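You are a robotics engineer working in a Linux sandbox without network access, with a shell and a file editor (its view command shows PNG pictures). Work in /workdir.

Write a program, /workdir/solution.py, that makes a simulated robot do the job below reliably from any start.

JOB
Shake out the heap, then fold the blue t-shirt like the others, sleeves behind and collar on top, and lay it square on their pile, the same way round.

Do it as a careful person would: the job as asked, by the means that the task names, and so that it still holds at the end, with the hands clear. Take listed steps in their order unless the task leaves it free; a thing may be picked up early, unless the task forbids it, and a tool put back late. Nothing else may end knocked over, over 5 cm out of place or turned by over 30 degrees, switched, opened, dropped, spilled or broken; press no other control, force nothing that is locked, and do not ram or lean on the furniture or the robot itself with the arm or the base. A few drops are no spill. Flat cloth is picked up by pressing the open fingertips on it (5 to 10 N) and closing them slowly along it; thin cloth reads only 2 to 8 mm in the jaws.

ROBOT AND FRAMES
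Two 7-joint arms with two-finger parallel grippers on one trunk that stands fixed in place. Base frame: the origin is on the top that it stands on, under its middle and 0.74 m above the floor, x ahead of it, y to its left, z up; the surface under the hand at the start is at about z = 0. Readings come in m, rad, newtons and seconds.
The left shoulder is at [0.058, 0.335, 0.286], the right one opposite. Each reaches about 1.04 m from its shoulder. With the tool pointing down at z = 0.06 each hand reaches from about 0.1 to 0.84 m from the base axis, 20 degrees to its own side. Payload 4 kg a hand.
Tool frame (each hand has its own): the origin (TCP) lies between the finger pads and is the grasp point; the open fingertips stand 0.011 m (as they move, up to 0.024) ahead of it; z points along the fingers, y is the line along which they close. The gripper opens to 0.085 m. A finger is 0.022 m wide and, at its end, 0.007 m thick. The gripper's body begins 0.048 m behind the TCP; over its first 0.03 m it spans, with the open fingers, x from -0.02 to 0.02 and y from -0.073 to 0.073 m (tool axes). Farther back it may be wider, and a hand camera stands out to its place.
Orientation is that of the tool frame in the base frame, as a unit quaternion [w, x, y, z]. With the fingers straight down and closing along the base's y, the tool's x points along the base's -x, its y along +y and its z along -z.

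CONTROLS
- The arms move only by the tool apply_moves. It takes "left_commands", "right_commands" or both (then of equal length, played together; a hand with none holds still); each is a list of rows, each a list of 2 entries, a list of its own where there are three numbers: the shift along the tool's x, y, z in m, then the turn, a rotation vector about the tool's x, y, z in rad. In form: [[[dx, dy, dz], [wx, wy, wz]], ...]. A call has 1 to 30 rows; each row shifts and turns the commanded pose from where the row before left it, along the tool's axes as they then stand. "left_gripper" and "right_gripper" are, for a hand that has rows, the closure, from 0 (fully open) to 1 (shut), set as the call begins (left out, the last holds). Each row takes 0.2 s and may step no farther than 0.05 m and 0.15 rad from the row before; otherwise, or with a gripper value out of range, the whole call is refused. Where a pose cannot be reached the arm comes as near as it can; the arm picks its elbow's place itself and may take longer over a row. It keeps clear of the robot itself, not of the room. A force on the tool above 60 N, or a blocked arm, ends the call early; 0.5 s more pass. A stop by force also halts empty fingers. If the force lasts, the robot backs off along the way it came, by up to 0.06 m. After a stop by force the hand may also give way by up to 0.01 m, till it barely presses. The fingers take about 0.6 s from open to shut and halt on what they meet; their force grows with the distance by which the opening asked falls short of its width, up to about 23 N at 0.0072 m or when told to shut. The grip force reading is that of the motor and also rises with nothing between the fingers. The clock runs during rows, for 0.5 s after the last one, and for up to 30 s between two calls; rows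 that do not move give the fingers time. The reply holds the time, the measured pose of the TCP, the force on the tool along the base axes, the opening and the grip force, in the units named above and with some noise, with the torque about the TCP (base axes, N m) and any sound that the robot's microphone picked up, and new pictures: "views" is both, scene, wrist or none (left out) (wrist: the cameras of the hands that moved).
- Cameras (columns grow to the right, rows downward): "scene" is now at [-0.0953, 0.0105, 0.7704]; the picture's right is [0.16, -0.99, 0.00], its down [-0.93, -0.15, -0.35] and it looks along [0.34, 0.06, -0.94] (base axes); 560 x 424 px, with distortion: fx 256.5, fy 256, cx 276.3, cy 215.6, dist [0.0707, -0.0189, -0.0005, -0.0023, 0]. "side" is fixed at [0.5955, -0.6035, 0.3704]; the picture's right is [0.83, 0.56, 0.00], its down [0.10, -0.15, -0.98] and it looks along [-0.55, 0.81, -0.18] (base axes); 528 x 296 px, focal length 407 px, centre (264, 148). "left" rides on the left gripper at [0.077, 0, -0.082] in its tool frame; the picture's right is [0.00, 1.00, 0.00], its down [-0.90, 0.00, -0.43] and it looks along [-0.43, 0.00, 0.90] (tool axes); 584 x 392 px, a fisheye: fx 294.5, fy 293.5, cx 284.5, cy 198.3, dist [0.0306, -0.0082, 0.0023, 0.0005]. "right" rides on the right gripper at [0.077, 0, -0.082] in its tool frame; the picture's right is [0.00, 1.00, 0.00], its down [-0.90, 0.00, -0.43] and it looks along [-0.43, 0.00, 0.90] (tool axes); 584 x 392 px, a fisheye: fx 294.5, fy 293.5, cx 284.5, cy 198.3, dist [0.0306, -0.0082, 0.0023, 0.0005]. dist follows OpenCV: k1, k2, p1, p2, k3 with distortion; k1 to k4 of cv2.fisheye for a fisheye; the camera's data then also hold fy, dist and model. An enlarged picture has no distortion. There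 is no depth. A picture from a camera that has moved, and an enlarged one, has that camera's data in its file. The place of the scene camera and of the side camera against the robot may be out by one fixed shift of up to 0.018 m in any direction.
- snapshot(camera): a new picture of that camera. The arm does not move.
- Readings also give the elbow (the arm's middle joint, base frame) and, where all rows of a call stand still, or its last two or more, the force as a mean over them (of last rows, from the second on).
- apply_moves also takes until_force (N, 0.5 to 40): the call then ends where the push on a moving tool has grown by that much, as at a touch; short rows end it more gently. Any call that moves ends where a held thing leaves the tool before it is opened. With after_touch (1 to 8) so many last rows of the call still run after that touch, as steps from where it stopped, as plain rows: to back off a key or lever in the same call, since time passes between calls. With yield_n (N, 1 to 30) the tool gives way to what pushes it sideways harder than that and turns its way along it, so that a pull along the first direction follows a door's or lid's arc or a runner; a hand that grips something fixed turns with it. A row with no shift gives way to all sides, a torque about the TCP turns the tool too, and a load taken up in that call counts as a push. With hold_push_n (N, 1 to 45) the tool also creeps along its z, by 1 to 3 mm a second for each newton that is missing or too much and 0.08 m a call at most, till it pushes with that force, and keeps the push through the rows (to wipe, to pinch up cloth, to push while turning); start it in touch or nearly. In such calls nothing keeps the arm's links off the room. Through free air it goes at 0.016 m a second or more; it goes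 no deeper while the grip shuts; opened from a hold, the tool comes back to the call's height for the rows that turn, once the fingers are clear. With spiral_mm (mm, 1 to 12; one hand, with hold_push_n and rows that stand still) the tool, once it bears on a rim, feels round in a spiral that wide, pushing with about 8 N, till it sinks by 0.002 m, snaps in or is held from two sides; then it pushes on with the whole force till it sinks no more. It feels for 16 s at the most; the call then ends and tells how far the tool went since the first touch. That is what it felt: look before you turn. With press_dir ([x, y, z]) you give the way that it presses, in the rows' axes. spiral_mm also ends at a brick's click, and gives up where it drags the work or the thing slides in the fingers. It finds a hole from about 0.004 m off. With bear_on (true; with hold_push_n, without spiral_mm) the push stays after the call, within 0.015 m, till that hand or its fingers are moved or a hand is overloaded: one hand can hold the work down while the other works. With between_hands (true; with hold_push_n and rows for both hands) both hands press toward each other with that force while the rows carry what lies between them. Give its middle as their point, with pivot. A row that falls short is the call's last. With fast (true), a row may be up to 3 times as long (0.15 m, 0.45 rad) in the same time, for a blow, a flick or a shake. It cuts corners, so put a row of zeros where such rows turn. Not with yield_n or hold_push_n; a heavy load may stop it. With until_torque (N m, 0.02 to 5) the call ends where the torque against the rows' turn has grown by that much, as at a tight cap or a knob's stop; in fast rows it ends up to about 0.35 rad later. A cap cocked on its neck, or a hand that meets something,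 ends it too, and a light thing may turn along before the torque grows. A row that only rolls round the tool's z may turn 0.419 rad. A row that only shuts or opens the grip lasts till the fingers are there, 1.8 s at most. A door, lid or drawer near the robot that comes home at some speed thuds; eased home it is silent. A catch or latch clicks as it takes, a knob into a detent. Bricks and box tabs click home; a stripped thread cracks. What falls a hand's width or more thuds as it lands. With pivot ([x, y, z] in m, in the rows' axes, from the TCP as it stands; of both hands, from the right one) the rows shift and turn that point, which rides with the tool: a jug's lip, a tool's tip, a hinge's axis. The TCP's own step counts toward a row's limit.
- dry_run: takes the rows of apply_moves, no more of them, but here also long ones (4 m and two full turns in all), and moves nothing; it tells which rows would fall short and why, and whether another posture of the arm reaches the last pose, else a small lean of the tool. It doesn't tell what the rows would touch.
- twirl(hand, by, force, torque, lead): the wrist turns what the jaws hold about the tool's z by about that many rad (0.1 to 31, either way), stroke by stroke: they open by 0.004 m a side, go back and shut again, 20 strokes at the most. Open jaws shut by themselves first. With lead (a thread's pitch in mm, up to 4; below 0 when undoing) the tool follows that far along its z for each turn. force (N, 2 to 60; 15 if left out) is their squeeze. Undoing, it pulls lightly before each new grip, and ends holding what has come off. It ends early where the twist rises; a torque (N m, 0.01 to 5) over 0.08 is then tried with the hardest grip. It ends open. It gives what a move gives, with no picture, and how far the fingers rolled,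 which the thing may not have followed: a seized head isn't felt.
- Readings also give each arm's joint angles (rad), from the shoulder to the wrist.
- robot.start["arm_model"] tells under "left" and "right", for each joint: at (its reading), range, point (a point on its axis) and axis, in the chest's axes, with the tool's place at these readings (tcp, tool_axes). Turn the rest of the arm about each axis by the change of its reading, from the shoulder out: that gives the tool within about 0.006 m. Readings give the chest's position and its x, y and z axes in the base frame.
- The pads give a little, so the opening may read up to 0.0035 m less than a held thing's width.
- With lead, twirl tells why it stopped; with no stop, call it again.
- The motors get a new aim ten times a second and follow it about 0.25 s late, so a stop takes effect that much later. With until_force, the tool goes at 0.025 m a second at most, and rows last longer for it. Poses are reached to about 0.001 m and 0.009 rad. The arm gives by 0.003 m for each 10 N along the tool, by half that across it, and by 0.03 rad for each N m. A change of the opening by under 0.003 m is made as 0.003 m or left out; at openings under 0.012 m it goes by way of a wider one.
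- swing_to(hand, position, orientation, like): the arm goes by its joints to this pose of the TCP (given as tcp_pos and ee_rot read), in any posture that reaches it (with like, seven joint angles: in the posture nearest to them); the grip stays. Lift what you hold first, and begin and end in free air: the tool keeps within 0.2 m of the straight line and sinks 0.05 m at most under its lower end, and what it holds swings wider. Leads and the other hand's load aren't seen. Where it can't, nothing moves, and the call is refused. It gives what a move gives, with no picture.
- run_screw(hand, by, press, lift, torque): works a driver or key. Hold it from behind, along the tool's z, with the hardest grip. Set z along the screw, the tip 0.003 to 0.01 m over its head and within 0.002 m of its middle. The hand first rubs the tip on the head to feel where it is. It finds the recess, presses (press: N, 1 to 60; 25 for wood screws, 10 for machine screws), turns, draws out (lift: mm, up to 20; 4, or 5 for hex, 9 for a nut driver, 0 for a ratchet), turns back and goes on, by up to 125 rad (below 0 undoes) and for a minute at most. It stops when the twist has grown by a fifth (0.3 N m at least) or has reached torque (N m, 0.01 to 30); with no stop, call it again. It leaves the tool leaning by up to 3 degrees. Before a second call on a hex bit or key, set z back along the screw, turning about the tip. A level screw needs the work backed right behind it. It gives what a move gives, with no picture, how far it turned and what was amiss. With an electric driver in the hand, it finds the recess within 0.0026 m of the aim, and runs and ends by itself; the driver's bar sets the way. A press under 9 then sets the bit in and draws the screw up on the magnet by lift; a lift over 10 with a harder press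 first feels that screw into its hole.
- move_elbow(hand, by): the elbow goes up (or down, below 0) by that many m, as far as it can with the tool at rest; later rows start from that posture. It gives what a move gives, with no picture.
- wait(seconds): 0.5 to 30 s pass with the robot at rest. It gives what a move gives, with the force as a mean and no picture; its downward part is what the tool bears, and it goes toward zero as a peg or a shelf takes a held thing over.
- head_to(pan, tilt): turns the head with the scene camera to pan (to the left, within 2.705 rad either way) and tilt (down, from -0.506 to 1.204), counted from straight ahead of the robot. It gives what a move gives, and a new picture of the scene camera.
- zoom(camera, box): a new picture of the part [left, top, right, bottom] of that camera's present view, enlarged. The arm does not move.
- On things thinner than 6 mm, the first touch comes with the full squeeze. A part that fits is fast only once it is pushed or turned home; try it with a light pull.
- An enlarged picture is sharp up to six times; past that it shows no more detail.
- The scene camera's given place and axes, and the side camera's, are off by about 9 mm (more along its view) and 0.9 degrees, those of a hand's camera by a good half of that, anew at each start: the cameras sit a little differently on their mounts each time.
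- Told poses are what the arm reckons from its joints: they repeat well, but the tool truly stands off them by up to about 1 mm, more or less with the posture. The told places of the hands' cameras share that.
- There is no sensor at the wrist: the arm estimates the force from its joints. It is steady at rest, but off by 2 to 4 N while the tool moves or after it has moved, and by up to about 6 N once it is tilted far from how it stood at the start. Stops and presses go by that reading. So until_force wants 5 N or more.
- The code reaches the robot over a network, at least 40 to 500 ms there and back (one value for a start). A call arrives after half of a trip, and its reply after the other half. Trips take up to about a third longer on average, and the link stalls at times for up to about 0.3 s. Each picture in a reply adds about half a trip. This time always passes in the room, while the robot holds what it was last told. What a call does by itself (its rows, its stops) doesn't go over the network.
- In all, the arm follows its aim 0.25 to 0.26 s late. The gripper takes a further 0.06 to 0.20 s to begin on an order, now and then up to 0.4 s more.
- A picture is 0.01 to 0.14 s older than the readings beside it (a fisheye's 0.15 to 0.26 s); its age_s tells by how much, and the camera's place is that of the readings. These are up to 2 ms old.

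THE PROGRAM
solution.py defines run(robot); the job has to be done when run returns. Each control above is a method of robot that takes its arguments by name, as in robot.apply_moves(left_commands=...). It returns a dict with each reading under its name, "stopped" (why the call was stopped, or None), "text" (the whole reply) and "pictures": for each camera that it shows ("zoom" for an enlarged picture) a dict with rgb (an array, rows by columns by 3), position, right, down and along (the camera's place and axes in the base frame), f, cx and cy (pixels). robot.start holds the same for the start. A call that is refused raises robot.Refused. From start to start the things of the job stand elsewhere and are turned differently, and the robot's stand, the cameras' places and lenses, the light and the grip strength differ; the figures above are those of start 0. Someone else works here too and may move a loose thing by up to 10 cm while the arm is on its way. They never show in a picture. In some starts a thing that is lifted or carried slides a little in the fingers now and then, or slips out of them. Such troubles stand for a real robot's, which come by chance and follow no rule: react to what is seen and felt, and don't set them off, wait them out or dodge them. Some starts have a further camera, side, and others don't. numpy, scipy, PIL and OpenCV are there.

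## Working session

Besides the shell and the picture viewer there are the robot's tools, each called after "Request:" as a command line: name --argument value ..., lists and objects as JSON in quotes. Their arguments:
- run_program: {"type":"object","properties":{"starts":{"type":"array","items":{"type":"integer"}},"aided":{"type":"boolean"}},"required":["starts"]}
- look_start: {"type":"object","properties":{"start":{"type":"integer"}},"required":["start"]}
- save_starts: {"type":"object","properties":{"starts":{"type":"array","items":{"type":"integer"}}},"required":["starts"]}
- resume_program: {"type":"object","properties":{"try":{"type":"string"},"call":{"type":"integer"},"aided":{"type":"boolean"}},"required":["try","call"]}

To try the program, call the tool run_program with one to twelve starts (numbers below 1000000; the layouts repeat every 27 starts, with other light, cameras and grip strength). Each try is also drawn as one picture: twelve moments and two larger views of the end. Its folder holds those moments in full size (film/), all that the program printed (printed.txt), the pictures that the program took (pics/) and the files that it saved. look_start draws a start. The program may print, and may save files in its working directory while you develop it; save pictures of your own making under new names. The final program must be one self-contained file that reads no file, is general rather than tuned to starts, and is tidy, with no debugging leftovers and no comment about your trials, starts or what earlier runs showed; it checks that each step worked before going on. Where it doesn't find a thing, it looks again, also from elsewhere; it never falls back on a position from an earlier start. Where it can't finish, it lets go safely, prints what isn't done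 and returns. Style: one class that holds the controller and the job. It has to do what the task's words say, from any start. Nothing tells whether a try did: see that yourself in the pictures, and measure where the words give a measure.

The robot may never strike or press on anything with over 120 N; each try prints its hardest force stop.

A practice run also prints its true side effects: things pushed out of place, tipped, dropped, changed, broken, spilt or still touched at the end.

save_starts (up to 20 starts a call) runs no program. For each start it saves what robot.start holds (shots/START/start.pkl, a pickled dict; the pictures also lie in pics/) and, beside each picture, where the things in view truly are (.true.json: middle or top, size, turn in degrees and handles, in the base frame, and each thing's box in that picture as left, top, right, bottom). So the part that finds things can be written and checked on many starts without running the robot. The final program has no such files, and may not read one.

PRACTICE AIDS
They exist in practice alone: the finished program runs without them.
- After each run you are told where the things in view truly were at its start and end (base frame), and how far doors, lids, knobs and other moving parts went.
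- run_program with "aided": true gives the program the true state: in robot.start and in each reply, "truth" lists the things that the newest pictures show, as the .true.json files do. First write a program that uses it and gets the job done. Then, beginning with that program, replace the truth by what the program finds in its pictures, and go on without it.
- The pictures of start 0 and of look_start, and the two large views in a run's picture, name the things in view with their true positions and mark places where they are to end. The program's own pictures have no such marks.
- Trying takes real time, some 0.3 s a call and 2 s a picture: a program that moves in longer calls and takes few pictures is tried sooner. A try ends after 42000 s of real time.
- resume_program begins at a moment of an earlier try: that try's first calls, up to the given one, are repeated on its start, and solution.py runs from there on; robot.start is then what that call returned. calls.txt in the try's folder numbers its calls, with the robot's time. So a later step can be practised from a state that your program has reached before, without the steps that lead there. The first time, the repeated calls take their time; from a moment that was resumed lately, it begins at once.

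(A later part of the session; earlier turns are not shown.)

```bash
cd /workdir/dev; cat src/c_see* src/d_room*
```

```text
    # ---- Pictures ----

    def picture(self, camera, around=None):
        """A new picture, enlarged to what shows the points around, if any are given."""
        picture = dict(self.call("snapshot", camera=camera)["pictures"][camera], camera=camera)
        return picture if around is None else self.enlarged(picture, around)

    def enlarged(self, picture, around):
        pixels = self.project(picture, np.asarray(around, float))
        size = np.array(picture["rgb"].shape[1::-1])
        half = np.minimum((np.ptp(pixels, axis=0) / size).max(), 1) * size / 2
        middle = np.clip((pixels.min(0) + pixels.max(0)) / 2, half, size - half)
        reply = self.call("zoom", camera=picture["camera"], box=np.r_[middle - half, middle + half].astype(int).tolist())
        return dict(reply["pictures"]["zoom"], camera=picture["camera"])

    def in_camera(self, picture, points, mount):
        """Points in a camera's true axes. Its mount's error is a turn, an offset, and a shift against the robot."""
        turn, offset, shift = mount[picture["camera"]].reshape(3, 3)
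        axes = np.array([picture["right"], picture["down"], picture["along"]])
        return ((points - picture["position"] - shift) @ axes.T - offset) @ Rotation.from_rotvec(turn).as_matrix()

    def project(self, picture, points):
        x, y, z = np.moveaxis(self.in_camera(picture, points, self.mount), -1, 0)
        k = picture.get("dist", np.zeros(5))
        if picture.get("model") == "fisheye":
            angle = np.arctan2(np.hypot(x, y), z)
            scale = angle * np.polyval([*k[3::-1], 1], angle ** 2) / np.maximum(np.hypot(x, y), 1e-9)
            x, y, seen = x * scale, y * scale, angle < 1.2
        else:
            x, y = x / np.maximum(z, 1e-3), y / np.maximum(z, 1e-3)
            r2 = x * x + y * y
            scale, seen = np.polyval([k[4], k[1], k[0], 1], r2), r2 < 2.5
            x, y = (x * scale + 2 * k[2] * x * y + k[3] * (r2 + 2 * x * x),
                    y * scale + 2 * k[3] * x * y + k[2] * (r2 + 2 * y * y))
        pixels = np.stack([picture["f"] * x + picture["cx"], picture.get("fy", picture["f"]) * y + picture["cy"]], -1)
        return np.where(seen[..., None], pixels, -1e3)

    def sample(self, picture, points):
        """The colours that a picture shows at a grid of points, and where it shows them at all."""
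        pixels = self.project(picture, points).astype(np.float32)
        colours = cv2.remap(picture["rgb"].astype(np.float32), pixels, None, cv2.INTER_LINEAR, borderMode=cv2.BORDER_REPLICATE)
        return colours, np.all((pixels >= 0) & (pixels <= np.array(picture["rgb"].shape[1::-1]) - 1), -1)

    def top_view(self, picture, area, cell, height=0.0):
        """A picture laid on a level rectangle: its colours, where they are valid, and each cell's place."""
        steps = [np.arange(-half, half + cell / 2, cell) for half in area.half]
        places = area.centre + turned(np.stack(np.meshgrid(*steps), -1), area.angle)
        return *self.sample(picture, lifted(places, height)), places

    @staticmethod
    def blue(colours):
        red, green, blue = np.moveaxis(colours, -1, 0)
        return (blue > 1.35 * red + 8) & (green > 1.25 * red + 4)

    @staticmethod
    def yellow(colours):
        red, green, blue = np.moveaxis(colours, -1, 0)
        return (green > 1.55 * blue + 8) & (green > 0.72 * red) & (red > 60)

    @staticmethod
    def blob(mask):
        """The largest patch of a mask with its holes filled."""
        mask = cv2.morphologyEx(mask.astype(np.uint8), cv2.MORPH_OPEN, np.ones((3, 3), np.uint8))
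        contours = cv2.findContours(mask, cv2.RETR_EXTERNAL, cv2.CHAIN_APPROX_NONE)[0]
        largest = sorted(contours, key=cv2.contourArea)[-1:]
        return cv2.drawContours(np.zeros_like(mask), largest, -1, 1, cv2.FILLED) > 0

    @staticmethod
    def hull(mask):
        mask = mask.astype(np.uint8)
        return (cv2.fillConvexPoly(mask, cv2.convexHull(cv2.findNonZero(mask)), 1) if mask.any() else mask) > 0

    # ---- Calibration: the table's grain must fall on the same places in all pictures ----

    def grain(self, picture, area, cell):
        colours, seen, places = self.top_view(picture, area, cell)
        light = np.log(colours.mean(-1) + 5)
        plain = seen & ~self.blue(colours) & ~self.yellow(colours) & (box_distance(self.table, places) < -0.01)
        plain &= np.abs(light - np.median(light[plain])) < 0.4
        plain &= (self.clearance(places, []) > 0.01) & (box_distance(self.basin, places) > 0.04)
        detail = cv2.GaussianBlur(light, (0, 0), 1.0) - cv2.GaussianBlur(light, (0, 0), 4.0)
        return np.clip(detail, -0.03, 0.03), cv2.erode(plain.astype(np.uint8), np.ones((11, 11), np.uint8)) > 0, places

    @staticmethod
    def matches(first, second, search, size=40):
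        """Patches of one grain map found again in another: both places, and how sharply each way is told."""
        (detail, plain, places), (other, other_plain, _) = first, second
        cell, found, sums = length(places[0, 1] - places[0, 0]), [], []
        for row, column in itertools.product(*(range(search, n - size - search, size // 2) for n in detail.shape)):
            patch = np.s_[row:row + size, column:column + size]
            if plain[patch].all() and other_plain[patch].all():
                window = other[row - search:row + size + search, column - search:column + size + search]
                sums.append(cv2.matchTemplate(window, detail[patch], cv2.TM_CCOEFF_NORMED))
                _, peak, _, (x, y) = cv2.minMaxLoc(sums[-1])
                if peak < 0.5 or not (0 < x < 2 * search and 0 < y < 2 * search):
                    continue
                slope = np.array(np.gradient(sums[-1][y - 1:y + 2, x - 1:x + 2]))[::-1, 1, 1]
                near = sums[-1][y - 1:y + 2, x - 1:x + 2]
                mixed = (near[0, 2] + near[2, 0] - near[0, 0] - near[2, 2]) / 4
                curve = np.array([[2 * peak - near[1, 0] - near[1, 2], mixed], [mixed, 2 * peak - near[0, 1] - near[2, 1]]])
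                if np.linalg.eigvalsh(curve)[0] > 0.003:
                    shift = np.array([x, y]) - search + np.clip(np.linalg.solve(curve, slope), -1, 1)
                    place = places[patch].mean((0, 1))
                    found.append((place, place + shift * cell, np.linalg.cholesky(curve).T))
        return found

    def on_table(self, picture, places, mount):
        """Where what was put at these places comes to lie under other mounts."""
        rays = self.in_camera(picture, lifted(places, 0), self.mount)
        frame = self.in_camera(picture, np.vstack([np.zeros(3), np.eye(3)]), mount)
        back = np.linalg.inv(frame[1:] - frame[0])
        eye, rays = -frame[0] @ back, rays @ back
        return eye[:2] - rays[:, :2] * eye[2] / rays[:, 2:]

    def calibrate(self, overviews, close_ups):
        """Fits the cameras' mounts; returns how many patches of grain agree with the fit."""
        area, cell = box((0.15, 0), 0, (0.6, 0.6)), 0.002
        spread = {camera: np.repeat([0.009, 0.006, 0.008] if camera == "scene" else [0.005, 0.003, 1e-5], 3)
                  for camera in self.mount}
        pictures = overviews + close_ups

        def mounts(values):
            return {camera: part * spread[camera] for camera, part in zip(spread, values.reshape(-1, 9))}

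        def misfits(values):
            return np.concatenate([np.zeros((0, 2))] + [np.einsum("nij,nj->ni", sharpness, self.on_table(
                one, here, mounts(values)) - self.on_table(other, there, mounts(values))) / (0.2 * cell)
                for one, other, here, there, sharpness in pairs])

        def residuals(values, tolerance):
            misfit = misfits(values)
            size = length(misfit)[:, None] / tolerance + 1e-9
            return np.r_[values, (misfit * np.sqrt(np.log1p(size ** 2)) / size).ravel()]

        values = np.zeros(9 * len(spread))
        for search, tolerances in ((24, (8, 3, 1.5)), (8, (2, 1))):
            maps, pairs = [self.grain(picture, area, cell) for picture in pictures], []
            for i, j in itertools.combinations(range(len(pictures)), 2):
                found = self.matches(maps[i], maps[j], search)
                if found:
                    pairs.append((pictures[i], pictures[j], *map(np.array, zip(*found))))
            for tolerance in tolerances:
                values = least_squares(residuals, values, args=(tolerance,), max_nfev=12).x
            agreeing = int((length(misfits(values)) < 1.5).sum())
            self.mount = mounts(values)
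        return agreeing

    # ---- Finding the table, the basin and the pile ----

    @staticmethod
    def best_rectangle(score, places, seed, angles):
        """The rectangle round the seed that holds the greatest sum of a score map."""
        cell, side = length(places[0, 1] - places[0, 0]), max(score.shape)
        centre = (seed - places[0, 0]) / cell
        best = (-np.inf,)
        for angle in angles:
            basis = turned(np.eye(2), angle).T
            upright = cv2.warpAffine(score.astype(np.float32), np.c_[basis, centre - basis.sum(1) * (side - 0.5)],
                                     (2 * side, 2 * side), flags=cv2.INTER_LINEAR | cv2.WARP_INVERSE_MAP)
            sums = cv2.integral(upright - 1e-3)
            low, high = np.full(2, side - 12), np.full(2, side + 12)
            for axis in (0, 1) * 3:
                table = sums if axis == 0 else sums.T
                run = table[high[1 - axis]] - table[low[1 - axis]]
                low[axis], high[axis] = run[:side].argmin(), side + run[side:].argmax()
                total = run[high[axis]] - run[low[axis]]
            if total > best[0]:
                best = (total, box(seed + turned((low + high) / 2 - side, angle) * cell, angle, (high - low) / 2 * cell))
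        return best[1]

    def fit_rectangle(self, score, places, seed):
        rough = self.best_rectangle(score, places, seed, np.radians(np.arange(0, 90, 5)))
        return self.best_rectangle(score, places, seed, rough.angle + np.radians(np.arange(-4, 4.1, 0.5)))

    def find_table(self, pictures):
        """The table top is the rectangle that is coloured like the ground round the robot's middle."""
        total = count = 0
        for picture in pictures:
            colours, seen, places = self.top_view(picture, box((0.1, 0), 0, (0.9, 0.9)), 0.006)
            shade = np.log(cv2.GaussianBlur(colours, (0, 0), 1.0) + 5)
            shade -= np.median(shade[seen & (length(places - (0.08, 0.03)) < 0.25)], 0)
            light = shade.mean(-1)
            unlike = np.hypot(np.minimum(light, 0) / 0.33, length(shade - light[..., None]) / 0.14)
            cloth = self.blue(colours) | self.yellow(colours)
            total, count = total + np.clip(2 - 2 * unlike, -1, 0.7) * (seen & ~cloth), count + seen
        return self.fit_rectangle(total / np.maximum(count, 1), places, np.array([0.15, 0.0]))

    def find_basin(self, picture, near, radius):
        """The basin's rim is four straight edges at its height. Returns how clear they are, and the basin."""
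        def search(centre, reach, cell, angles):
            best, (long, short) = (-np.inf,), np.round((BASIN_HALF - 0.002) / cell).astype(int)
            colours, seen, places = self.top_view(picture, box(centre, 0, (reach + 0.2,) * 2), cell, BASIN_HEIGHT)
            light, middle = np.log(colours.mean(-1) + 20), (len(seen) - 1) / 2
            free = seen & (box_distance(self.table, places) < 0.12) & ~self.blue(colours) & ~self.yellow(colours)
            layers = np.dstack([cv2.GaussianBlur(light, (0, 0), 0.8), free, light - np.median(light[free])])
            for angle in angles:
                warp = cv2.getRotationMatrix2D((middle, middle), np.degrees(angle), 1)
                light, free, pale = np.moveaxis(cv2.warpAffine(layers.astype(np.float32), warp, seen.shape), -1, 0)
                score = 0
                for axis, offset, run in ((1, long, short), (0, short, long)):
                    edge = np.abs(np.gradient(light, axis=axis)) - np.abs(np.gradient(light, axis=1 - axis))
                    edge = np.clip(edge, 0, 0.05) * free * (pale > -0.5)
                    edge = cv2.blur(edge, (int(1.7 * run) | 1, 3) if axis == 0 else (3, int(1.7 * run) | 1))
                    score = score + sum(np.log(np.roll(edge, sense * offset, axis) + 1e-3) for sense in (-1, 1))
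                inside = np.abs(np.arange(len(seen)) - middle) * cell <= reach
                row, column = np.unravel_index(np.where(np.outer(inside, inside), score, -np.inf).argmax(), seen.shape)
                if score[row, column] > best[0]:
                    best = (score[row, column], places.mean((0, 1)) + turned([column - middle, row - middle], angle) * cell, angle)
            return best

        _, centre, angle = search(near, radius, 0.004, np.radians(np.arange(0, 180, 3)))
        score, centre, angle = search(centre, 0.015, 0.002, angle + np.radians(np.arange(-3, 3.1, 0.5)))
        return np.exp(score / 4), box(centre, angle, BASIN_HALF, BASIN_HEIGHT)

    def find_pile(self, picture):
        """The pile's top as a rectangle whose angle points to its collar, or None."""
        colours, seen, places = self.top_view(picture, box((0, 0.1), 0, (0.7, 0.7)), 0.005, PILE_HEIGHT)
        top = self.blob(self.yellow(colours) & seen & (box_distance(self.table, places) < 0.01))
        if not 0.02 < top.sum() * 0.005 ** 2 < 0.07:
            return None
        seed = places[top].mean(0)
        colours, seen, places = self.top_view(picture, box(seed, 0, (0.18, 0.18)), 0.0015, PILE_HEIGHT)
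        pile = self.fit_rectangle(2.0 * self.blob(self.yellow(colours) & seen) - 1, places, seed)
        if pile.half[1] > pile.half[0]:
            pile = box(pile.centre, pile.angle + np.pi / 2, pile.half[::-1])
        light = np.log(self.top_view(picture, box(pile.centre, pile.angle, pile.half - (0.01, 0.03)), 0.001, PILE_HEIGHT)[0].mean(-1) + 5)
        seams = np.abs(cv2.GaussianBlur(light, (0, 0), 2) - cv2.GaussianBlur(light, (0, 0), 6)).mean(0)
        collar = pile.angle + np.pi * (seams[:32].mean() > seams[-32:].mean())
        return box(pile.centre + COLLAR_RISE / 2 * unit(collar), wrap(collar), pile.half + (COLLAR_RISE / 2, 0), PILE_HEIGHT)

    # ---- Finding the shirt ----

    def find_print(self, colours, cloth, places):
        """Where on the cloth the print's yellow body shows, and its pale wings, which are its upper part. Either may be None."""
        body = self.yellow(colours) & cloth & (colours[..., 0] > 0.7 * colours[cloth, 2].sum() / max(cloth.sum(), 1))
        if self.blob(body).sum() * CELL ** 2 < 1e-4:
            return None, None
        middle = places[body].mean(0)
        red = colours[..., 0]
        pale = cloth & ~self.blue(colours) & (colours[..., 2] > 0.7 * red) & (red > 0.6 * np.median(red[body]))
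        wings = self.blob(pale & (length(places - middle) < 0.05))
        return middle, places[wings].mean(0) if wings.sum() * CELL ** 2 > 2e-4 else None

    def find_shirt(self, pictures, height=0.006):
        """The ground that the shirt covers in all of the pictures at once, or None."""
        covered, found = True, False
        for picture in pictures:
            colours, seen, places = self.top_view(picture, box(self.table.centre, 0, (0.78, 0.78)), CELL, height)
            yellow = self.yellow(colours) & (box_distance(self.pile, places) > 0.05) & (box_distance(self.table, places) < 0)
            cloth = (self.blue(colours) | yellow) & seen & (box_distance(self.table, places) < 0.05)
            cloth = self.blob(cv2.morphologyEx(cloth.astype(np.uint8), cv2.MORPH_CLOSE, np.ones((3, 3) if len(pictures) == 1 else (5, 5), np.uint8)))
            covered, found = covered & (cloth | ~seen | (colours.mean(-1) < 45)), found | cloth
        mask = self.blob(covered & found).astype(np.uint8)
        if mask.sum() * CELL ** 2 < 0.04 * SHIRT_AREA:
            return None
        columns, rows = cv2.findContours(mask, cv2.RETR_EXTERNAL, cv2.CHAIN_APPROX_NONE)[0][0][:, 0].T
        outside, inside = (cv2.distanceTransform(part, cv2.DIST_L2, cv2.DIST_MASK_PRECISE) for part in (1 - mask, mask))
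        emblem, wings = self.find_print(colours, cloth, places)
        return SimpleNamespace(
            mask=mask, places=places, points=places[mask > 0], rim=places[rows, columns], emblem=emblem, wings=wings,
            share=mask.sum() * CELL ** 2 / SHIRT_AREA, distance=(outside - inside + mask - 0.5) * CELL)

    @staticmethod
    def outside(shirt, points):
        """How far plane points lie outside the shirt, negative on it."""
        return map_coordinates(shirt.distance, np.moveaxis(points - shirt.places[0, 0], -1, 0)[::-1] / CELL, order=1, mode="nearest")

    def fit_shape(self, shirt, edge, guesses, tries=1):
        """Fits points of an outline to the shirt's. Returns the misfit, and the frame at the hem's middle facing the collar."""
        inner = edge * 0.8 + (0.03, 0)

        def misfit(pose):
            on_edge, within = (self.outside(shirt, pose[..., None, :2] + turned(part, pose[..., 2:])) for part in (edge, inner))
            return np.minimum(np.abs(on_edge), 0.02).mean(-1) + np.clip(within, 0, 0.02).mean(-1)

        misfits, fits = misfit(guesses), []
        while np.isfinite(misfits).any() and len(fits) < tries:
            best = guesses[misfits.argmin()]
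            misfits[np.abs(wrap(guesses[:, 2] - best[2])) < 0.4] = np.inf
            fit = minimize(misfit, best, method="Nelder-Mead", options=dict(
                initial_simplex=best + np.vstack([np.zeros(3), np.diag([0.01, 0.01, 0.05])]), xatol=3e-4, fatol=1e-5))
            fits.append((fit.fun, box(fit.x[:2], wrap(fit.x[2]), (0, 0))))
        return min(fits, key=lambda fit: fit[0], default=(np.inf, None))

    def fit_hem(self, shirt):
        """Fits the shirt's lower part, however the rest lies. An edge that the print comes near to is a fold, not the hem."""
        edge, rim = along_edges(OUTLINE, 90), shirt.rim[::3]
        one, other = (rim[i] for i in np.nonzero(np.abs(length(rim[:, None] - rim) - HEM_WIDTH + 0.01) < 0.025))
        guesses = np.c_[(one + other) / 2, bearing(other - one) + np.pi / 2]
        if shirt.emblem is not None:
            guesses = guesses[((shirt.emblem - guesses[:, :2]) * unit(guesses[:, 2])).sum(1) > 0.1]
        return self.fit_shape(shirt, edge[edge[:, 0] < 0.16], guesses, 4)

    def fit_front(self, shirt):
        """Fits the shirt as lying face up, with each side spread or tucked under, and with its hem maybe turned over.

        The frame also tells which sides are spread, by how much the hem falls short, and what share of the rest is filled."""
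        middle, fits = shirt.points.mean(0), []
        angles = bearing(shirt.emblem - middle) + np.arange(-0.8, 0.81, 0.04)
        guesses = np.c_[shirt.emblem - turned(PRINT_AT, angles), angles]
        for spread in ((), (1,), (-1,), (1, -1)):
            left, right = (1 if side in spread else self.CREASE for side in (1, -1))
            edge = along_edges(np.clip(OUTLINE, (0, -right), (1, left)), 140)
            firm = (edge[:, 0] > 0.06) & ((np.abs(edge[:, 0] - 0.31) > 0.085) | (np.abs(edge[:, 1]) < 0.105))
            misfit, frame = self.fit_shape(shirt, edge[firm], guesses)
            along, across = local(frame, shirt.points).T
            frame.short = along[np.abs(across) < 0.04].min(initial=0.1)
            edge[:, 0] = np.maximum(edge[:, 0], frame.short)
            frame.spread, frame.filled = spread, shirt.share * SHIRT_AREA / cv2.contourArea(edge.astype(np.float32))
            fits.append((misfit, frame))
        return min(fits, key=lambda fit: fit[0])

    def flank(self, shirt, frame, side):
        """How far out a side of the shirt lies at the stations along it."""
        along, across = local(frame, shirt.points).T
        return np.array([(side * across[np.abs(along - station) < 0.01]).max(initial=0) for station in STATIONS])

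    def has_moved(self, colour, before, after):
        """Whether a colour shows in new places; an arm can only hide it."""
        old, new = (colour(picture["rgb"].astype(np.float32)) for picture in (before, after))
        thing = self.blob(old)
        new &= after["rgb"].max(-1) > 0.6 * np.median(before["rgb"][thing].max(-1))
        new &= cv2.dilate(thing.astype(np.uint8), np.ones((41, 41), np.uint8)) > 0
        new &= cv2.dilate((old | thing).astype(np.uint8), np.ones((5, 5), np.uint8)) == 0
        return self.blob(new).sum() > 25

    # ---- Room on the table ----

    def clearance(self, points, things):
        """How far plane points lie from the robot's feet and from the things."""
        gaps = [length(points - self.shoulder[hand][:2]) - 0.05 for hand in HANDS]
        gaps += [box_distance(thing, points) for thing in (box((0, 0), 0, (0.09, 0.05)), self.pile, *things)]
        return np.min(gaps, 0)

    def spots(self, outline, angles, basin):
        """For each angle the best place for a garment of this outline, as (handicap, place, angle). Sleeves need little room."""
        rim, found = along_edges(outline, 80), []
        sleeve = np.abs(rim[:, 1]) > 0.165
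        grid = np.mgrid[0.27:0.55:0.0125, -0.25:0.2:0.0125].reshape(2, -1).T
        for angle in angles:
            offset = turned(rim.mean(0), angle)
            points = grid[:, None] + turned(rim, angle) - offset
            room = np.minimum(self.clearance(points, [basin]) + 0.015 * sleeve, 0.045 * sleeve - box_distance(self.table, points))
            reach = np.array([length(points[:, rim[:, 0] < 0.03] - self.shoulder[hand][:2]) for hand in HANDS])
            handicap = (600 * np.maximum(0.04 - room.min(1), 0) + 90 * length(grid - HANDIEST)
                        + 200 * np.maximum(0.22 - reach.min((0, 2)), 0) + 200 * np.maximum(reach.max((0, 2)) - 0.76, 0))
            found.append((handicap.min(), grid[handicap.argmin()] - offset, angle))
        return sorted(found, key=lambda spot: spot[0])

    def basin_ways(self, heap):
        """Ways to slide the basin along an edge of the table, those that leave the best room for the shirt first."""
        def free(basin):
            return (box_distance(self.table, basin.centre) < -0.059 and box_distance(basin, heap).min() > 0.01
                    and self.clearance(along_edges(box_corners(basin), 60), []).min() > 0.025)

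        ways, start, limit = [], local(self.table, self.basin.centre), self.table.half - 0.06
        square = self.basin.angle + wrap(4 * (self.table.angle - self.basin.angle)) / 4
        for axis, sense, turn in itertools.product((0, 1), (-1, 1), np.radians((0, -45, 45, -90, 90))):
            lane, forward = start.copy(), -np.sign(start[1 - axis]) * np.eye(2)[1 - axis]
            lane[axis] = sense * limit[axis]
            for run in np.arange(0.6, 0.1, -0.02) if length(lane - start) < 0.22 else ():
                way = [box(placed(self.table, lane + share * run * forward), square + share * turn, BASIN_HALF, BASIN_HEIGHT)
                       for share in np.linspace(0.05, 1, 10)]
                if all(map(free, way)):
                    handicap = np.mean([spot[0] for spot in self.spots(OUTLINE, np.radians((55, 85, 100)), way[-1])])
                    ways.append((handicap + 2 * abs(turn) + 5 * run, [self.basin, *way[::3]]))
                    break
        return [way for _, way in sorted(ways, key=lambda entry: entry[0])]

    def basin_plan(self, way, things):
        """The easiest plan for sliding the basin through these poses by the middle of one of its walls."""
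        choices = []
        for hand, wall in itertools.product(HANDS, range(4)):
            outward = [basin.angle + wall * np.pi / 2 for basin in way]
            grips = [(basin.centre + (BASIN_HALF[wall % 2] - 0.005) * unit(angle), angle + np.pi / 2)
                     for basin, angle in zip(way, outward)]
            if all(0.2 < length(place - self.shoulder[hand][:2]) < 0.75 for place, _ in grips):
                above = [waypoint(place, BASIN_HEIGHT + 0.05, yaw, FIXED) for place, yaw in (grips[0], grips[-1])]
                held = [waypoint(place, BASIN_HEIGHT - 0.024, yaw, FIXED) for place, yaw in grips]
                lookout = waypoint((grips[0][0] + way[0].centre) / 2, 0.27, grips[0][1], CARRY)
                choices.append({hand: [lookout, above[0], *held, above[1]]})
        return self.easiest(self.drafts(choices), things) if choices else None
```

```bash
cd /workdir/dev; cat src/e_cloth*
```

```text
    # ---- Handling cloth ----

    @staticmethod
    def approach(place, yaw, gap, floor=0.0):
        """Three waypoints down to the cloth. Open fingers are shorter than shut ones."""
        return [waypoint(place, floor + 0.15, yaw, CARRY), waypoint(place, floor + 0.04, yaw, PINCH),
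                waypoint(place, floor + 0.009 - 0.013 * (gap / FULL_GAP) ** 2, yaw, PINCH)]

    def set_down(self, place, yaw, ahead, lean=0.0, floor=0.0):
        """Three waypoints that tip the held pleat over ahead, and draw the fingers out from under it."""
        return [waypoint(place, floor + 0.012, yaw, PLACE, lean * ahead),
                waypoint(place + self.WIPE * ahead, floor + self.WIPE_RISE, yaw, LEAVE, lean * ahead),
                waypoint(place + self.WIPE * ahead, floor + 0.13, yaw, HANG, lean * ahead / 2)]

    def holding(self, hands):
        return all(self.state[hand + "_finger_gap"] > 0.0012 for hand in hands)

    def pinch(self, plan, shirt, gap, sweeps, at=1):
        """Follows a plan down the approach at that waypoint, presses, and shuts the jaws while they sweep along the cloth."""
        self.set_out(plan, gap=gap)
        if at > 1:
            self.follow(plan, 1, at)
        if self.has_moved(self.blue, shirt.overview, self.follow(plan, at, at + 1, views="scene")["pictures"]["scene"]):
            raise Setback("the shirt has been moved")
        self.follow(plan, at + 1, at + 2, step=0.02)
        still, press = {hand: [] for hand in plan.hands}, dict(hold_push_n=7)
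        for _ in range(4):
            self.move(still, rest=3, **press)
            if all(self.state[hand + "_force"][2] > 3.5 for hand in plan.hands):
                break
        shares = np.array([[0.34], [0.67], [1], [1]])
        self.move(self.shifted({hand: shares * np.r_[sweep, 0] for hand, sweep in zip(plan.hands, sweeps)}), gap=0, **press)
        if not self.holding(plan.hands):
            self.move(still, rest=2, **press)
        self.check_hold(plan.hands)

    def check_hold(self, hands):
        if not self.holding(hands):
            raise Setback("the cloth is not in the jaws")

    def let_go(self, plan, at, gap=0.02):
        """Opens the jaws at the waypoint where a set_down begins, and follows the plan to its end."""
        with suppress(Blocked):
            self.follow(plan, at, at + 1, step=0.015, gap=gap, rest=2)
        self.withdraw(plan, at + 1)

    # ---- Shaking out ----

    def far_ends(self, shirt, aslant):
        """Grips at the two ends of the shirt's longest extent, or of the longest that lies well aslant to it."""
        chords = (shirt.rim[::2, None] - shirt.rim[::2]).reshape(-1, 2)
        longest = bearing(chords[length(chords).argmax()])
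        if aslant:
            longest = bearing(chords[(length(chords) * (np.abs(np.sin(bearing(chords) - longest)) > 0.55)).argmax()])
        frame = box(shirt.points.mean(0), longest, (0, 0))
        for _ in range(1 if aslant else 2):
            along, across = local(frame, shirt.points).T
            ends = placed(frame, [[end - sense * self.HEAP_INSET, across[sense * (end - along) < 0.014].mean()]
                                  for sense, end in ((1, along.max()), (-1, along.min()))])
            frame.angle = bearing(ends[0] - ends[1])
        return ends

    def hem_corners(self, shirt, frame):
        rim, grips = local(frame, shirt.rim), []
        for side in (1, -1):
            corner = rim[(rim @ (-1, side) - 10 * np.maximum(length(rim - OUTLINE[0] * (1, side)) - 0.05, 0)).argmax()]
            grips.append(corner + (self.HEM_INSET, -side * (self.HEM_GAP / 2 - self.HEM_OUT)))
        return placed(frame, grips)

    def hanging_plan(self, grips, gap, sweep, freedom, roll):
        """A plan that lifts the shirt by two places; with no roll the jaws close across the line between them."""
        span, choices = length(grips[0] - grips[1]) - 2 * sweep, []
        for pair in (grips, grips[::-1]):
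            line = bearing(pair[0] - pair[1])
            turn = wrap(np.pi / 2 - line)
            if abs(turn) < 1.9:
                yaws = {hand: line + roll + np.pi * (hand == "left") for hand in HANDS}
                choices.append({hand: self.approach(grip, yaws[hand], gap) + [
                    waypoint(grip - SIDE[hand] * sweep * unit(line), 0.12, yaws[hand], CARRY),
                    waypoint(self.middle + (0, SIDE[hand] * span / 2), HANG_HEIGHT, yaws[hand] + turn, freedom, (0, 0.15 * SIDE[hand]))]
                    for hand, grip in zip(HANDS, pair)})
        return self.easiest(self.drafts(choices, back=False, flip=2 * np.pi if freedom is LOOSE and not roll else np.pi), [self.basin])

    def hang_up(self, shirt, grips, gap, sweep, freedom, roll):
        """Lifts the shirt by two places, draws it taut and shakes it."""
        span, plan = length(grips[0] - grips[1]) - 2 * sweep, self.hanging_plan(grips, gap, sweep, freedom, roll)
        if not plan.clear:
            plan = self.hanging_plan(grips, gap, sweep, freedom, np.pi / 2 - roll)
        self.pinch(plan, shirt, gap, [route[plan.keys[4], :2] - route[plan.keys[3], :2] for route in plan.routes.values()])
        self.follow(plan, 3, 5)
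        if self.holding(HANDS):
            self.move(self.shifted({hand: [(0, SIDE[hand] * (0.5 - span) / 2, 0)] for hand in HANDS}), step=0.01, until_force=6)
        strokes = np.array([(0, 0, 0), *self.SHAKE * 2, (0, 0, 0), (0, 0, 0), (0, 0, 0)])
        self.travel(self.shifted({hand: strokes - (0, SIDE[hand] * self.SLACK, 0) for hand in HANDS}), step=0.145, fast=True)

    def front_shows(self, by_hem):
        """Whether the hanging shirt turns its front to the robot. A print that hangs upside down may be on a flap of its back."""
        middle = np.mean([self.here(hand)[:3] for hand in HANDS], 0)
        places = np.stack(np.meshgrid(np.arange(-0.11, 0.11, CELL), np.arange(-0.46, -0.1 if by_hem else 0.045, CELL)), -1)
        points = middle + np.concatenate([0 * places[..., :1], places], -1)
        colours, _ = self.sample(self.picture("scene", points.reshape(-1, 3)), points)
        emblem, wings = self.find_print(colours, self.hull(self.blob(self.blue(colours))), places)
        return emblem is not None and (by_hem or wings is None or wings[1] > emblem[1])

    def lay_out(self, spots, depth, freedom):
        """Trails the hanging shirt down on the best of the spots: (handicap, held edge's place, its way, turn of the hands)."""
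        now = {hand: self.here(hand) for hand in HANDS}
        span, drafts = length(now["left"][:2] - now["right"][:2]), []
        for handicap, place, ahead, turn in sorted(spots, key=lambda spot: spot[0])[:5]:
            routes = {}
            for hand in HANDS:
                offset, yaw = (0, SIDE[hand] * span / 2), now[hand][3] + turn
                end, first = place + turned(offset, turn), place - (depth + self.DRAG) * ahead
                route = [now[hand]] + [
                    waypoint(now[hand][:2] - offset + share * (first - now[hand][:2] + offset) + turned(offset, share * turn),
                             HANG_HEIGHT + share * (depth + 0.04 - HANG_HEIGHT), now[hand][3] + share * turn, freedom)
                    for share in (1 / 3, 2 / 3, 1)]
                route += [waypoint(end - (depth + self.DRAG - 0.03) * ahead, depth - 0.02, yaw, freedom),
                          waypoint(end - 0.045 * ahead, 0.035, yaw, CARRY, 0.8 * self.LEAN * ahead), *self.set_down(end, yaw, ahead, self.LEAN)]
                routes[hand] = route + [self.parked(hand, route[-1])]
            drafts.append(self.draft(routes, True, handicap))
        plan = self.easiest(drafts, [self.basin])
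        self.follow(plan, 0, 6)
        self.let_go(plan, 6)

    def shake_roughly(self, shirt, grips, depth):
        """Shakes the shirt by any two places, and lays it so that its hem is likely to be free and face up."""
        self.tucked = None
        angles = np.radians(np.arange(-172.5, 180, 15))
        spots = self.spots(np.where(HUNG_OUTLINE > 0.3, depth, HUNG_OUTLINE), angles[np.abs(np.sin(angles)) < 0.8], self.basin)
        self.hang_up(shirt, grips, self.HEAP_GAP, self.HEAP_SWEEP, LOOSE, 0)
        front = np.pi * self.front_shows(by_hem=False)
        self.lay_out([(handicap, place, -unit(angle), wrap(angle - front)) for handicap, place, angle in spots
                      if np.cos(angle - front) > 0], depth, LOOSE)

    def shake_by_ends(self, shirt, aslant):
        self.shake_roughly(shirt, self.far_ends(shirt, aslant), 0.31)

    def shake_by_shoulders(self, shirt, frame):
        rim = local(frame, shirt.rim)
        corners = placed(frame, [rim[(rim @ (1, side)).argmax()] for side in (1, -1)])
        grips = np.array([shirt.points[length(shirt.points - corner) < 0.03].mean(0) for corner in corners])
        self.shake_roughly(shirt, grips, np.clip(local(frame, grips)[:, 0].max(), 0.31, 0.39))

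    def shake_by_hem(self, shirt, frame):
        """Ends with the shirt face up, and with its collar pointing a way from which the hands can turn it to the pile."""
        self.hang_up(shirt, self.hem_corners(shirt, frame), self.HEM_GAP, self.HEM_SWEEP, CARRY, np.pi / 2)
        front = np.pi * self.front_shows(by_hem=True)
        self.lay_out([(handicap, place, -unit(angle), wrap(angle - front)) for handicap, place, angle in self.flat_spots
                      if abs(wrap(angle - front)) < 2], SHIRT_LENGTH - 0.02, CARRY)
        self.tucked = set()

    # ---- Folding ----

    def tuck(self, shirt, frame):
        """Lifts the shirt by the ends of a crease till a side hangs free, and lays it back with that side trailing under."""
        side = frame.spread[0]
        crease = self.CREASE + self.ROLL
        if len(frame.spread) == 1:
            crease += np.clip(self.CREASE - np.median(self.flank(shirt, frame, -side)), -0.005, 0.005)
        line = box(placed(frame, (0, side * (crease + self.TAPER * SHIRT_LENGTH / 2))), frame.angle - side * self.TAPER, (0, 0))
        along, across = local(line, shirt.points).T
        on_line = along[np.abs(across + side * 0.004) < CELL]
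        ends = placed(line, [(on_line.min() + self.TUCK_INSET, 0), (on_line.max() - self.TUCK_INSET, 0)])
        inward, height = unit(line.angle - side * np.pi / 2), np.clip((side * across).max() + self.TUCK_CLEAR, 0.08, 0.15)
        gap, yaw, routes = self.TUCK_GAP, line.angle, []
        for grip, sense in zip(ends, (-1, 1)):
            held = grip + gap / 2 * inward + sense * self.TAUT * unit(line.angle)
            arc = [(0.8 * height, height, 0), (height + self.OVERSHOOT, height - 0.01, 0), (0.04, 0.035, 0.8)]
            routes.append(self.approach(grip, yaw, gap)
                          + [waypoint(held + way * inward, up, yaw, CARRY, -lean * self.TUCK_LEAN * inward) for way, up, lean in arc]
                          + self.set_down(held + self.TUCK_END * inward, yaw, -inward, self.TUCK_LEAN))
        choices = [dict(zip(HANDS, pair)) for pair in (routes, routes[::-1]) if pair[0][0][1] > pair[1][0][1] - 0.12]
        plan = self.easiest(self.drafts(choices), [self.basin])
        self.pinch(plan, shirt, gap, [gap / 2 * inward] * 2)
        self.tucked.add(side)
        self.follow(plan, 3, 5, step=self.TUCK_STEP)
        self.follow(plan, 5, 7, step=self.TUCK_STEP)
        self.let_go(plan, 7)

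    def way_to_pile(self, start, facing):
        """Places and facings for the hanging shirt, between the mast and the left arm's column to the pile's collar end."""
        goal = placed(self.pile, (self.pile.half[0] + self.RUN_UP, 0))
        stops = [(*start, facing), (*PASSAGE[0], 1.05), (*PASSAGE[1], 1.2), (*goal, self.pile.angle)]
        if goal[1] > 0.33:
            stops.insert(3, (-0.17, 0.29, (self.pile.angle + 0.9) / 2))
        return np.vstack([np.linspace(one, other, int(abs(one[2] - other[2]) / 0.5) + 2)[1:] for one, other in zip(stops, stops[1:])])

    def stacking_plan(self, middle, angle, half):
        """A plan for both hands from the strip's middle to the pile and back; also the waypoint where the trailing begins."""
        drop, ahead = self.FOLDED_LENGTH - self.FOLD_GAP / 2, -unit(self.pile.angle)
        top, end = middle + 0.9 * drop * unit(angle), placed(self.pile, (self.FOLD_END + self.FOLD_GAP / 2 - self.pile.half[0], 0))
        way, routes, taut = self.way_to_pile(top, angle), {}, half + self.FOLD_TAUT
        for hand, side in SIDE.items():
            yaw, last_yaw = angle + np.pi / 2, self.pile.angle + np.pi / 2
            here, there = side * taut * unit(yaw), side * taut * unit(last_yaw)
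            carried = [waypoint(stop[:2] + side * taut * unit(stop[2] + np.pi / 2), self.CARRY_HEIGHT, stop[2] + np.pi / 2, THREAD) for stop in way]
            routes[hand] = [
                *self.approach(middle + side * half * unit(yaw), yaw, self.FOLD_GAP, 0.002),
                waypoint(top + here, drop + 0.02, yaw, CARRY), waypoint(top + here, self.CARRY_HEIGHT, yaw, HANG), *carried,
                *np.linspace(waypoint(way[-1, :2] + there, PILE_HEIGHT + drop - self.DIP, last_yaw, HANG, self.FOLD_LEAN * ahead),
                             waypoint(end + there - 0.03 * ahead, PILE_HEIGHT + 0.04, last_yaw, CARRY, self.FOLD_LEAN * ahead), 5),
                *self.set_down(end + there, last_yaw, ahead, self.FOLD_LEAN, PILE_HEIGHT + self.FOLD_FLOOR), *carried[-2::-1]]
        return self.easiest(self.drafts([routes]), [self.basin, self.pile]), 5 + len(way)

    def stack(self, shirt, frame):
        """Lifts the strip by its middle, so that it hangs in half, and trails it over the pile with the collar half on top."""
        self.locate_pile()
        self.turn_head(FRONT_VIEW)
        left, right = (np.polyfit(STATIONS, side * self.flank(shirt, frame, side), 1) for side in (1, -1))
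        slope, offset = (left + right) / 2
        frame = box(placed(frame, (0, offset)), frame.angle + slope, (0, 0))
        fold = local(frame, shirt.rim)[:, 0].max() - self.FOLDED_LENGTH
        plan, over = self.stacking_plan(placed(frame, (fold, 0)), frame.angle, np.polyval(left - right, fold) / 2 - self.FOLD_INSET)
        self.pinch(plan, shirt, self.FOLD_GAP, [self.FOLD_SWEEP * self.FOLD_GAP * unit(frame.angle)] * 2)
        try:
            for first, last, step in ((3, 5, 0.03), (5, over, 0.035), (over, over + 6, 0.025)):
                self.check_hold(HANDS)
                self.follow(plan, first, last, step=step)
        except Setback:
            self.retrace(plan, 4, over + 6)
            raise
        self.let_go(plan, over + 6, self.FOLD_OPEN)

    def fetch(self, shirt):
        """Brings the shirt back to the middle of the table with one hand, from the pile or from where it has fallen."""
        self.tucked = None
        grip, choices = shirt.points[self.outside(shirt, shirt.points).argmin()], []
        stops = np.array([self.middle] + [stop for stop in (*PASSAGE, (-0.17, 0.29)) if stop[0] > grip[0] - 0.06] + [grip])
        for hand in HANDS:
            yaws = np.unwrap(self.azimuth(hand, stops)) + np.pi
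            way = [waypoint(stop, FETCH_HEIGHT, yaw, ROAM) for stop, yaw in zip(stops, yaws)]
            down = self.approach(grip, yaws[-1], self.HEAP_GAP, PILE_HEIGHT * (box_distance(self.pile, grip) < 0.02))
            choices.append({hand: [*way, *down, down[0], *way[::-1], waypoint(self.middle, 0.1, yaws[0], LOOSE), way[0]]})
        plan, at = self.easiest(self.drafts(choices, flip=np.pi / 2), [self.basin]), len(stops) + 1
        try:
            self.pinch(plan, shirt, self.HEAP_GAP, [(self.HEAP_SWEEP, 0)], at)
        except Setback:
            self.retrace(plan, 0, at + 2)
            raise
        self.follow(plan, at + 2, len(plan.keys) - 3, step=0.035)
        self.let_go(plan, len(plan.keys) - 3, self.HEAP_GAP)

    def squared(self, shirt, angle):
        """The rectangle that the folded shirt fills, facing about that way, with the collar's rise included."""
        near = box_distance(box(shirt.points.mean(0), 0, (0.3, 0.3)), shirt.places) < 0
        window = np.ix_(near.any(1), near.any(0))
        shape = self.best_rectangle(2.0 * shirt.mask[window] - 1, shirt.places[window], shirt.points.mean(0),
                                    angle + np.radians(np.arange(-14, 14.1, 1)))
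        return box(placed(shape, (COLLAR_RISE / 2, 0)), shape.angle, shape.half + (COLLAR_RISE / 2, 0))

    HEAP_INSET, HEAP_GAP, HEM_GAP, HEM_OUT, HEM_INSET = 0.015, 0.04, 0.034, 0.004, 0.017
    HEAP_SWEEP, HEM_SWEEP = 0.003, 0.011
    LEAN, WIPE, WIPE_RISE, DRAG, SLACK = 0.2, 0.03, 0.025, 0.06, 0.009
    SHAKE = [(0.09, 0, -0.03), (0, 0, 0.015)]
    TAPER, CREASE, ROLL, TUCK_GAP, TUCK_INSET, TUCK_CLEAR, TUCK_LEAN, TUCK_END, TUCK_STEP, OVERSHOOT, TAUT = 0.015, 0.08, 0.005, 0.036, 0.016, 0.005, 0.5, 0.0, 0.025, 0.028, 0.002
    FOLDED_LENGTH, FOLD_INSET, FOLD_GAP, FOLD_SWEEP, FOLD_END, FOLD_LEAN, FOLD_FLOOR, FOLD_OPEN, FOLD_TAUT = 0.228, 0.014, 0.06, 0.5, -0.012, 0.5, 0.006, 0.03, 0.003
    CARRY_HEIGHT, RUN_UP, DIP = 0.28, 0.012, 0.0
```

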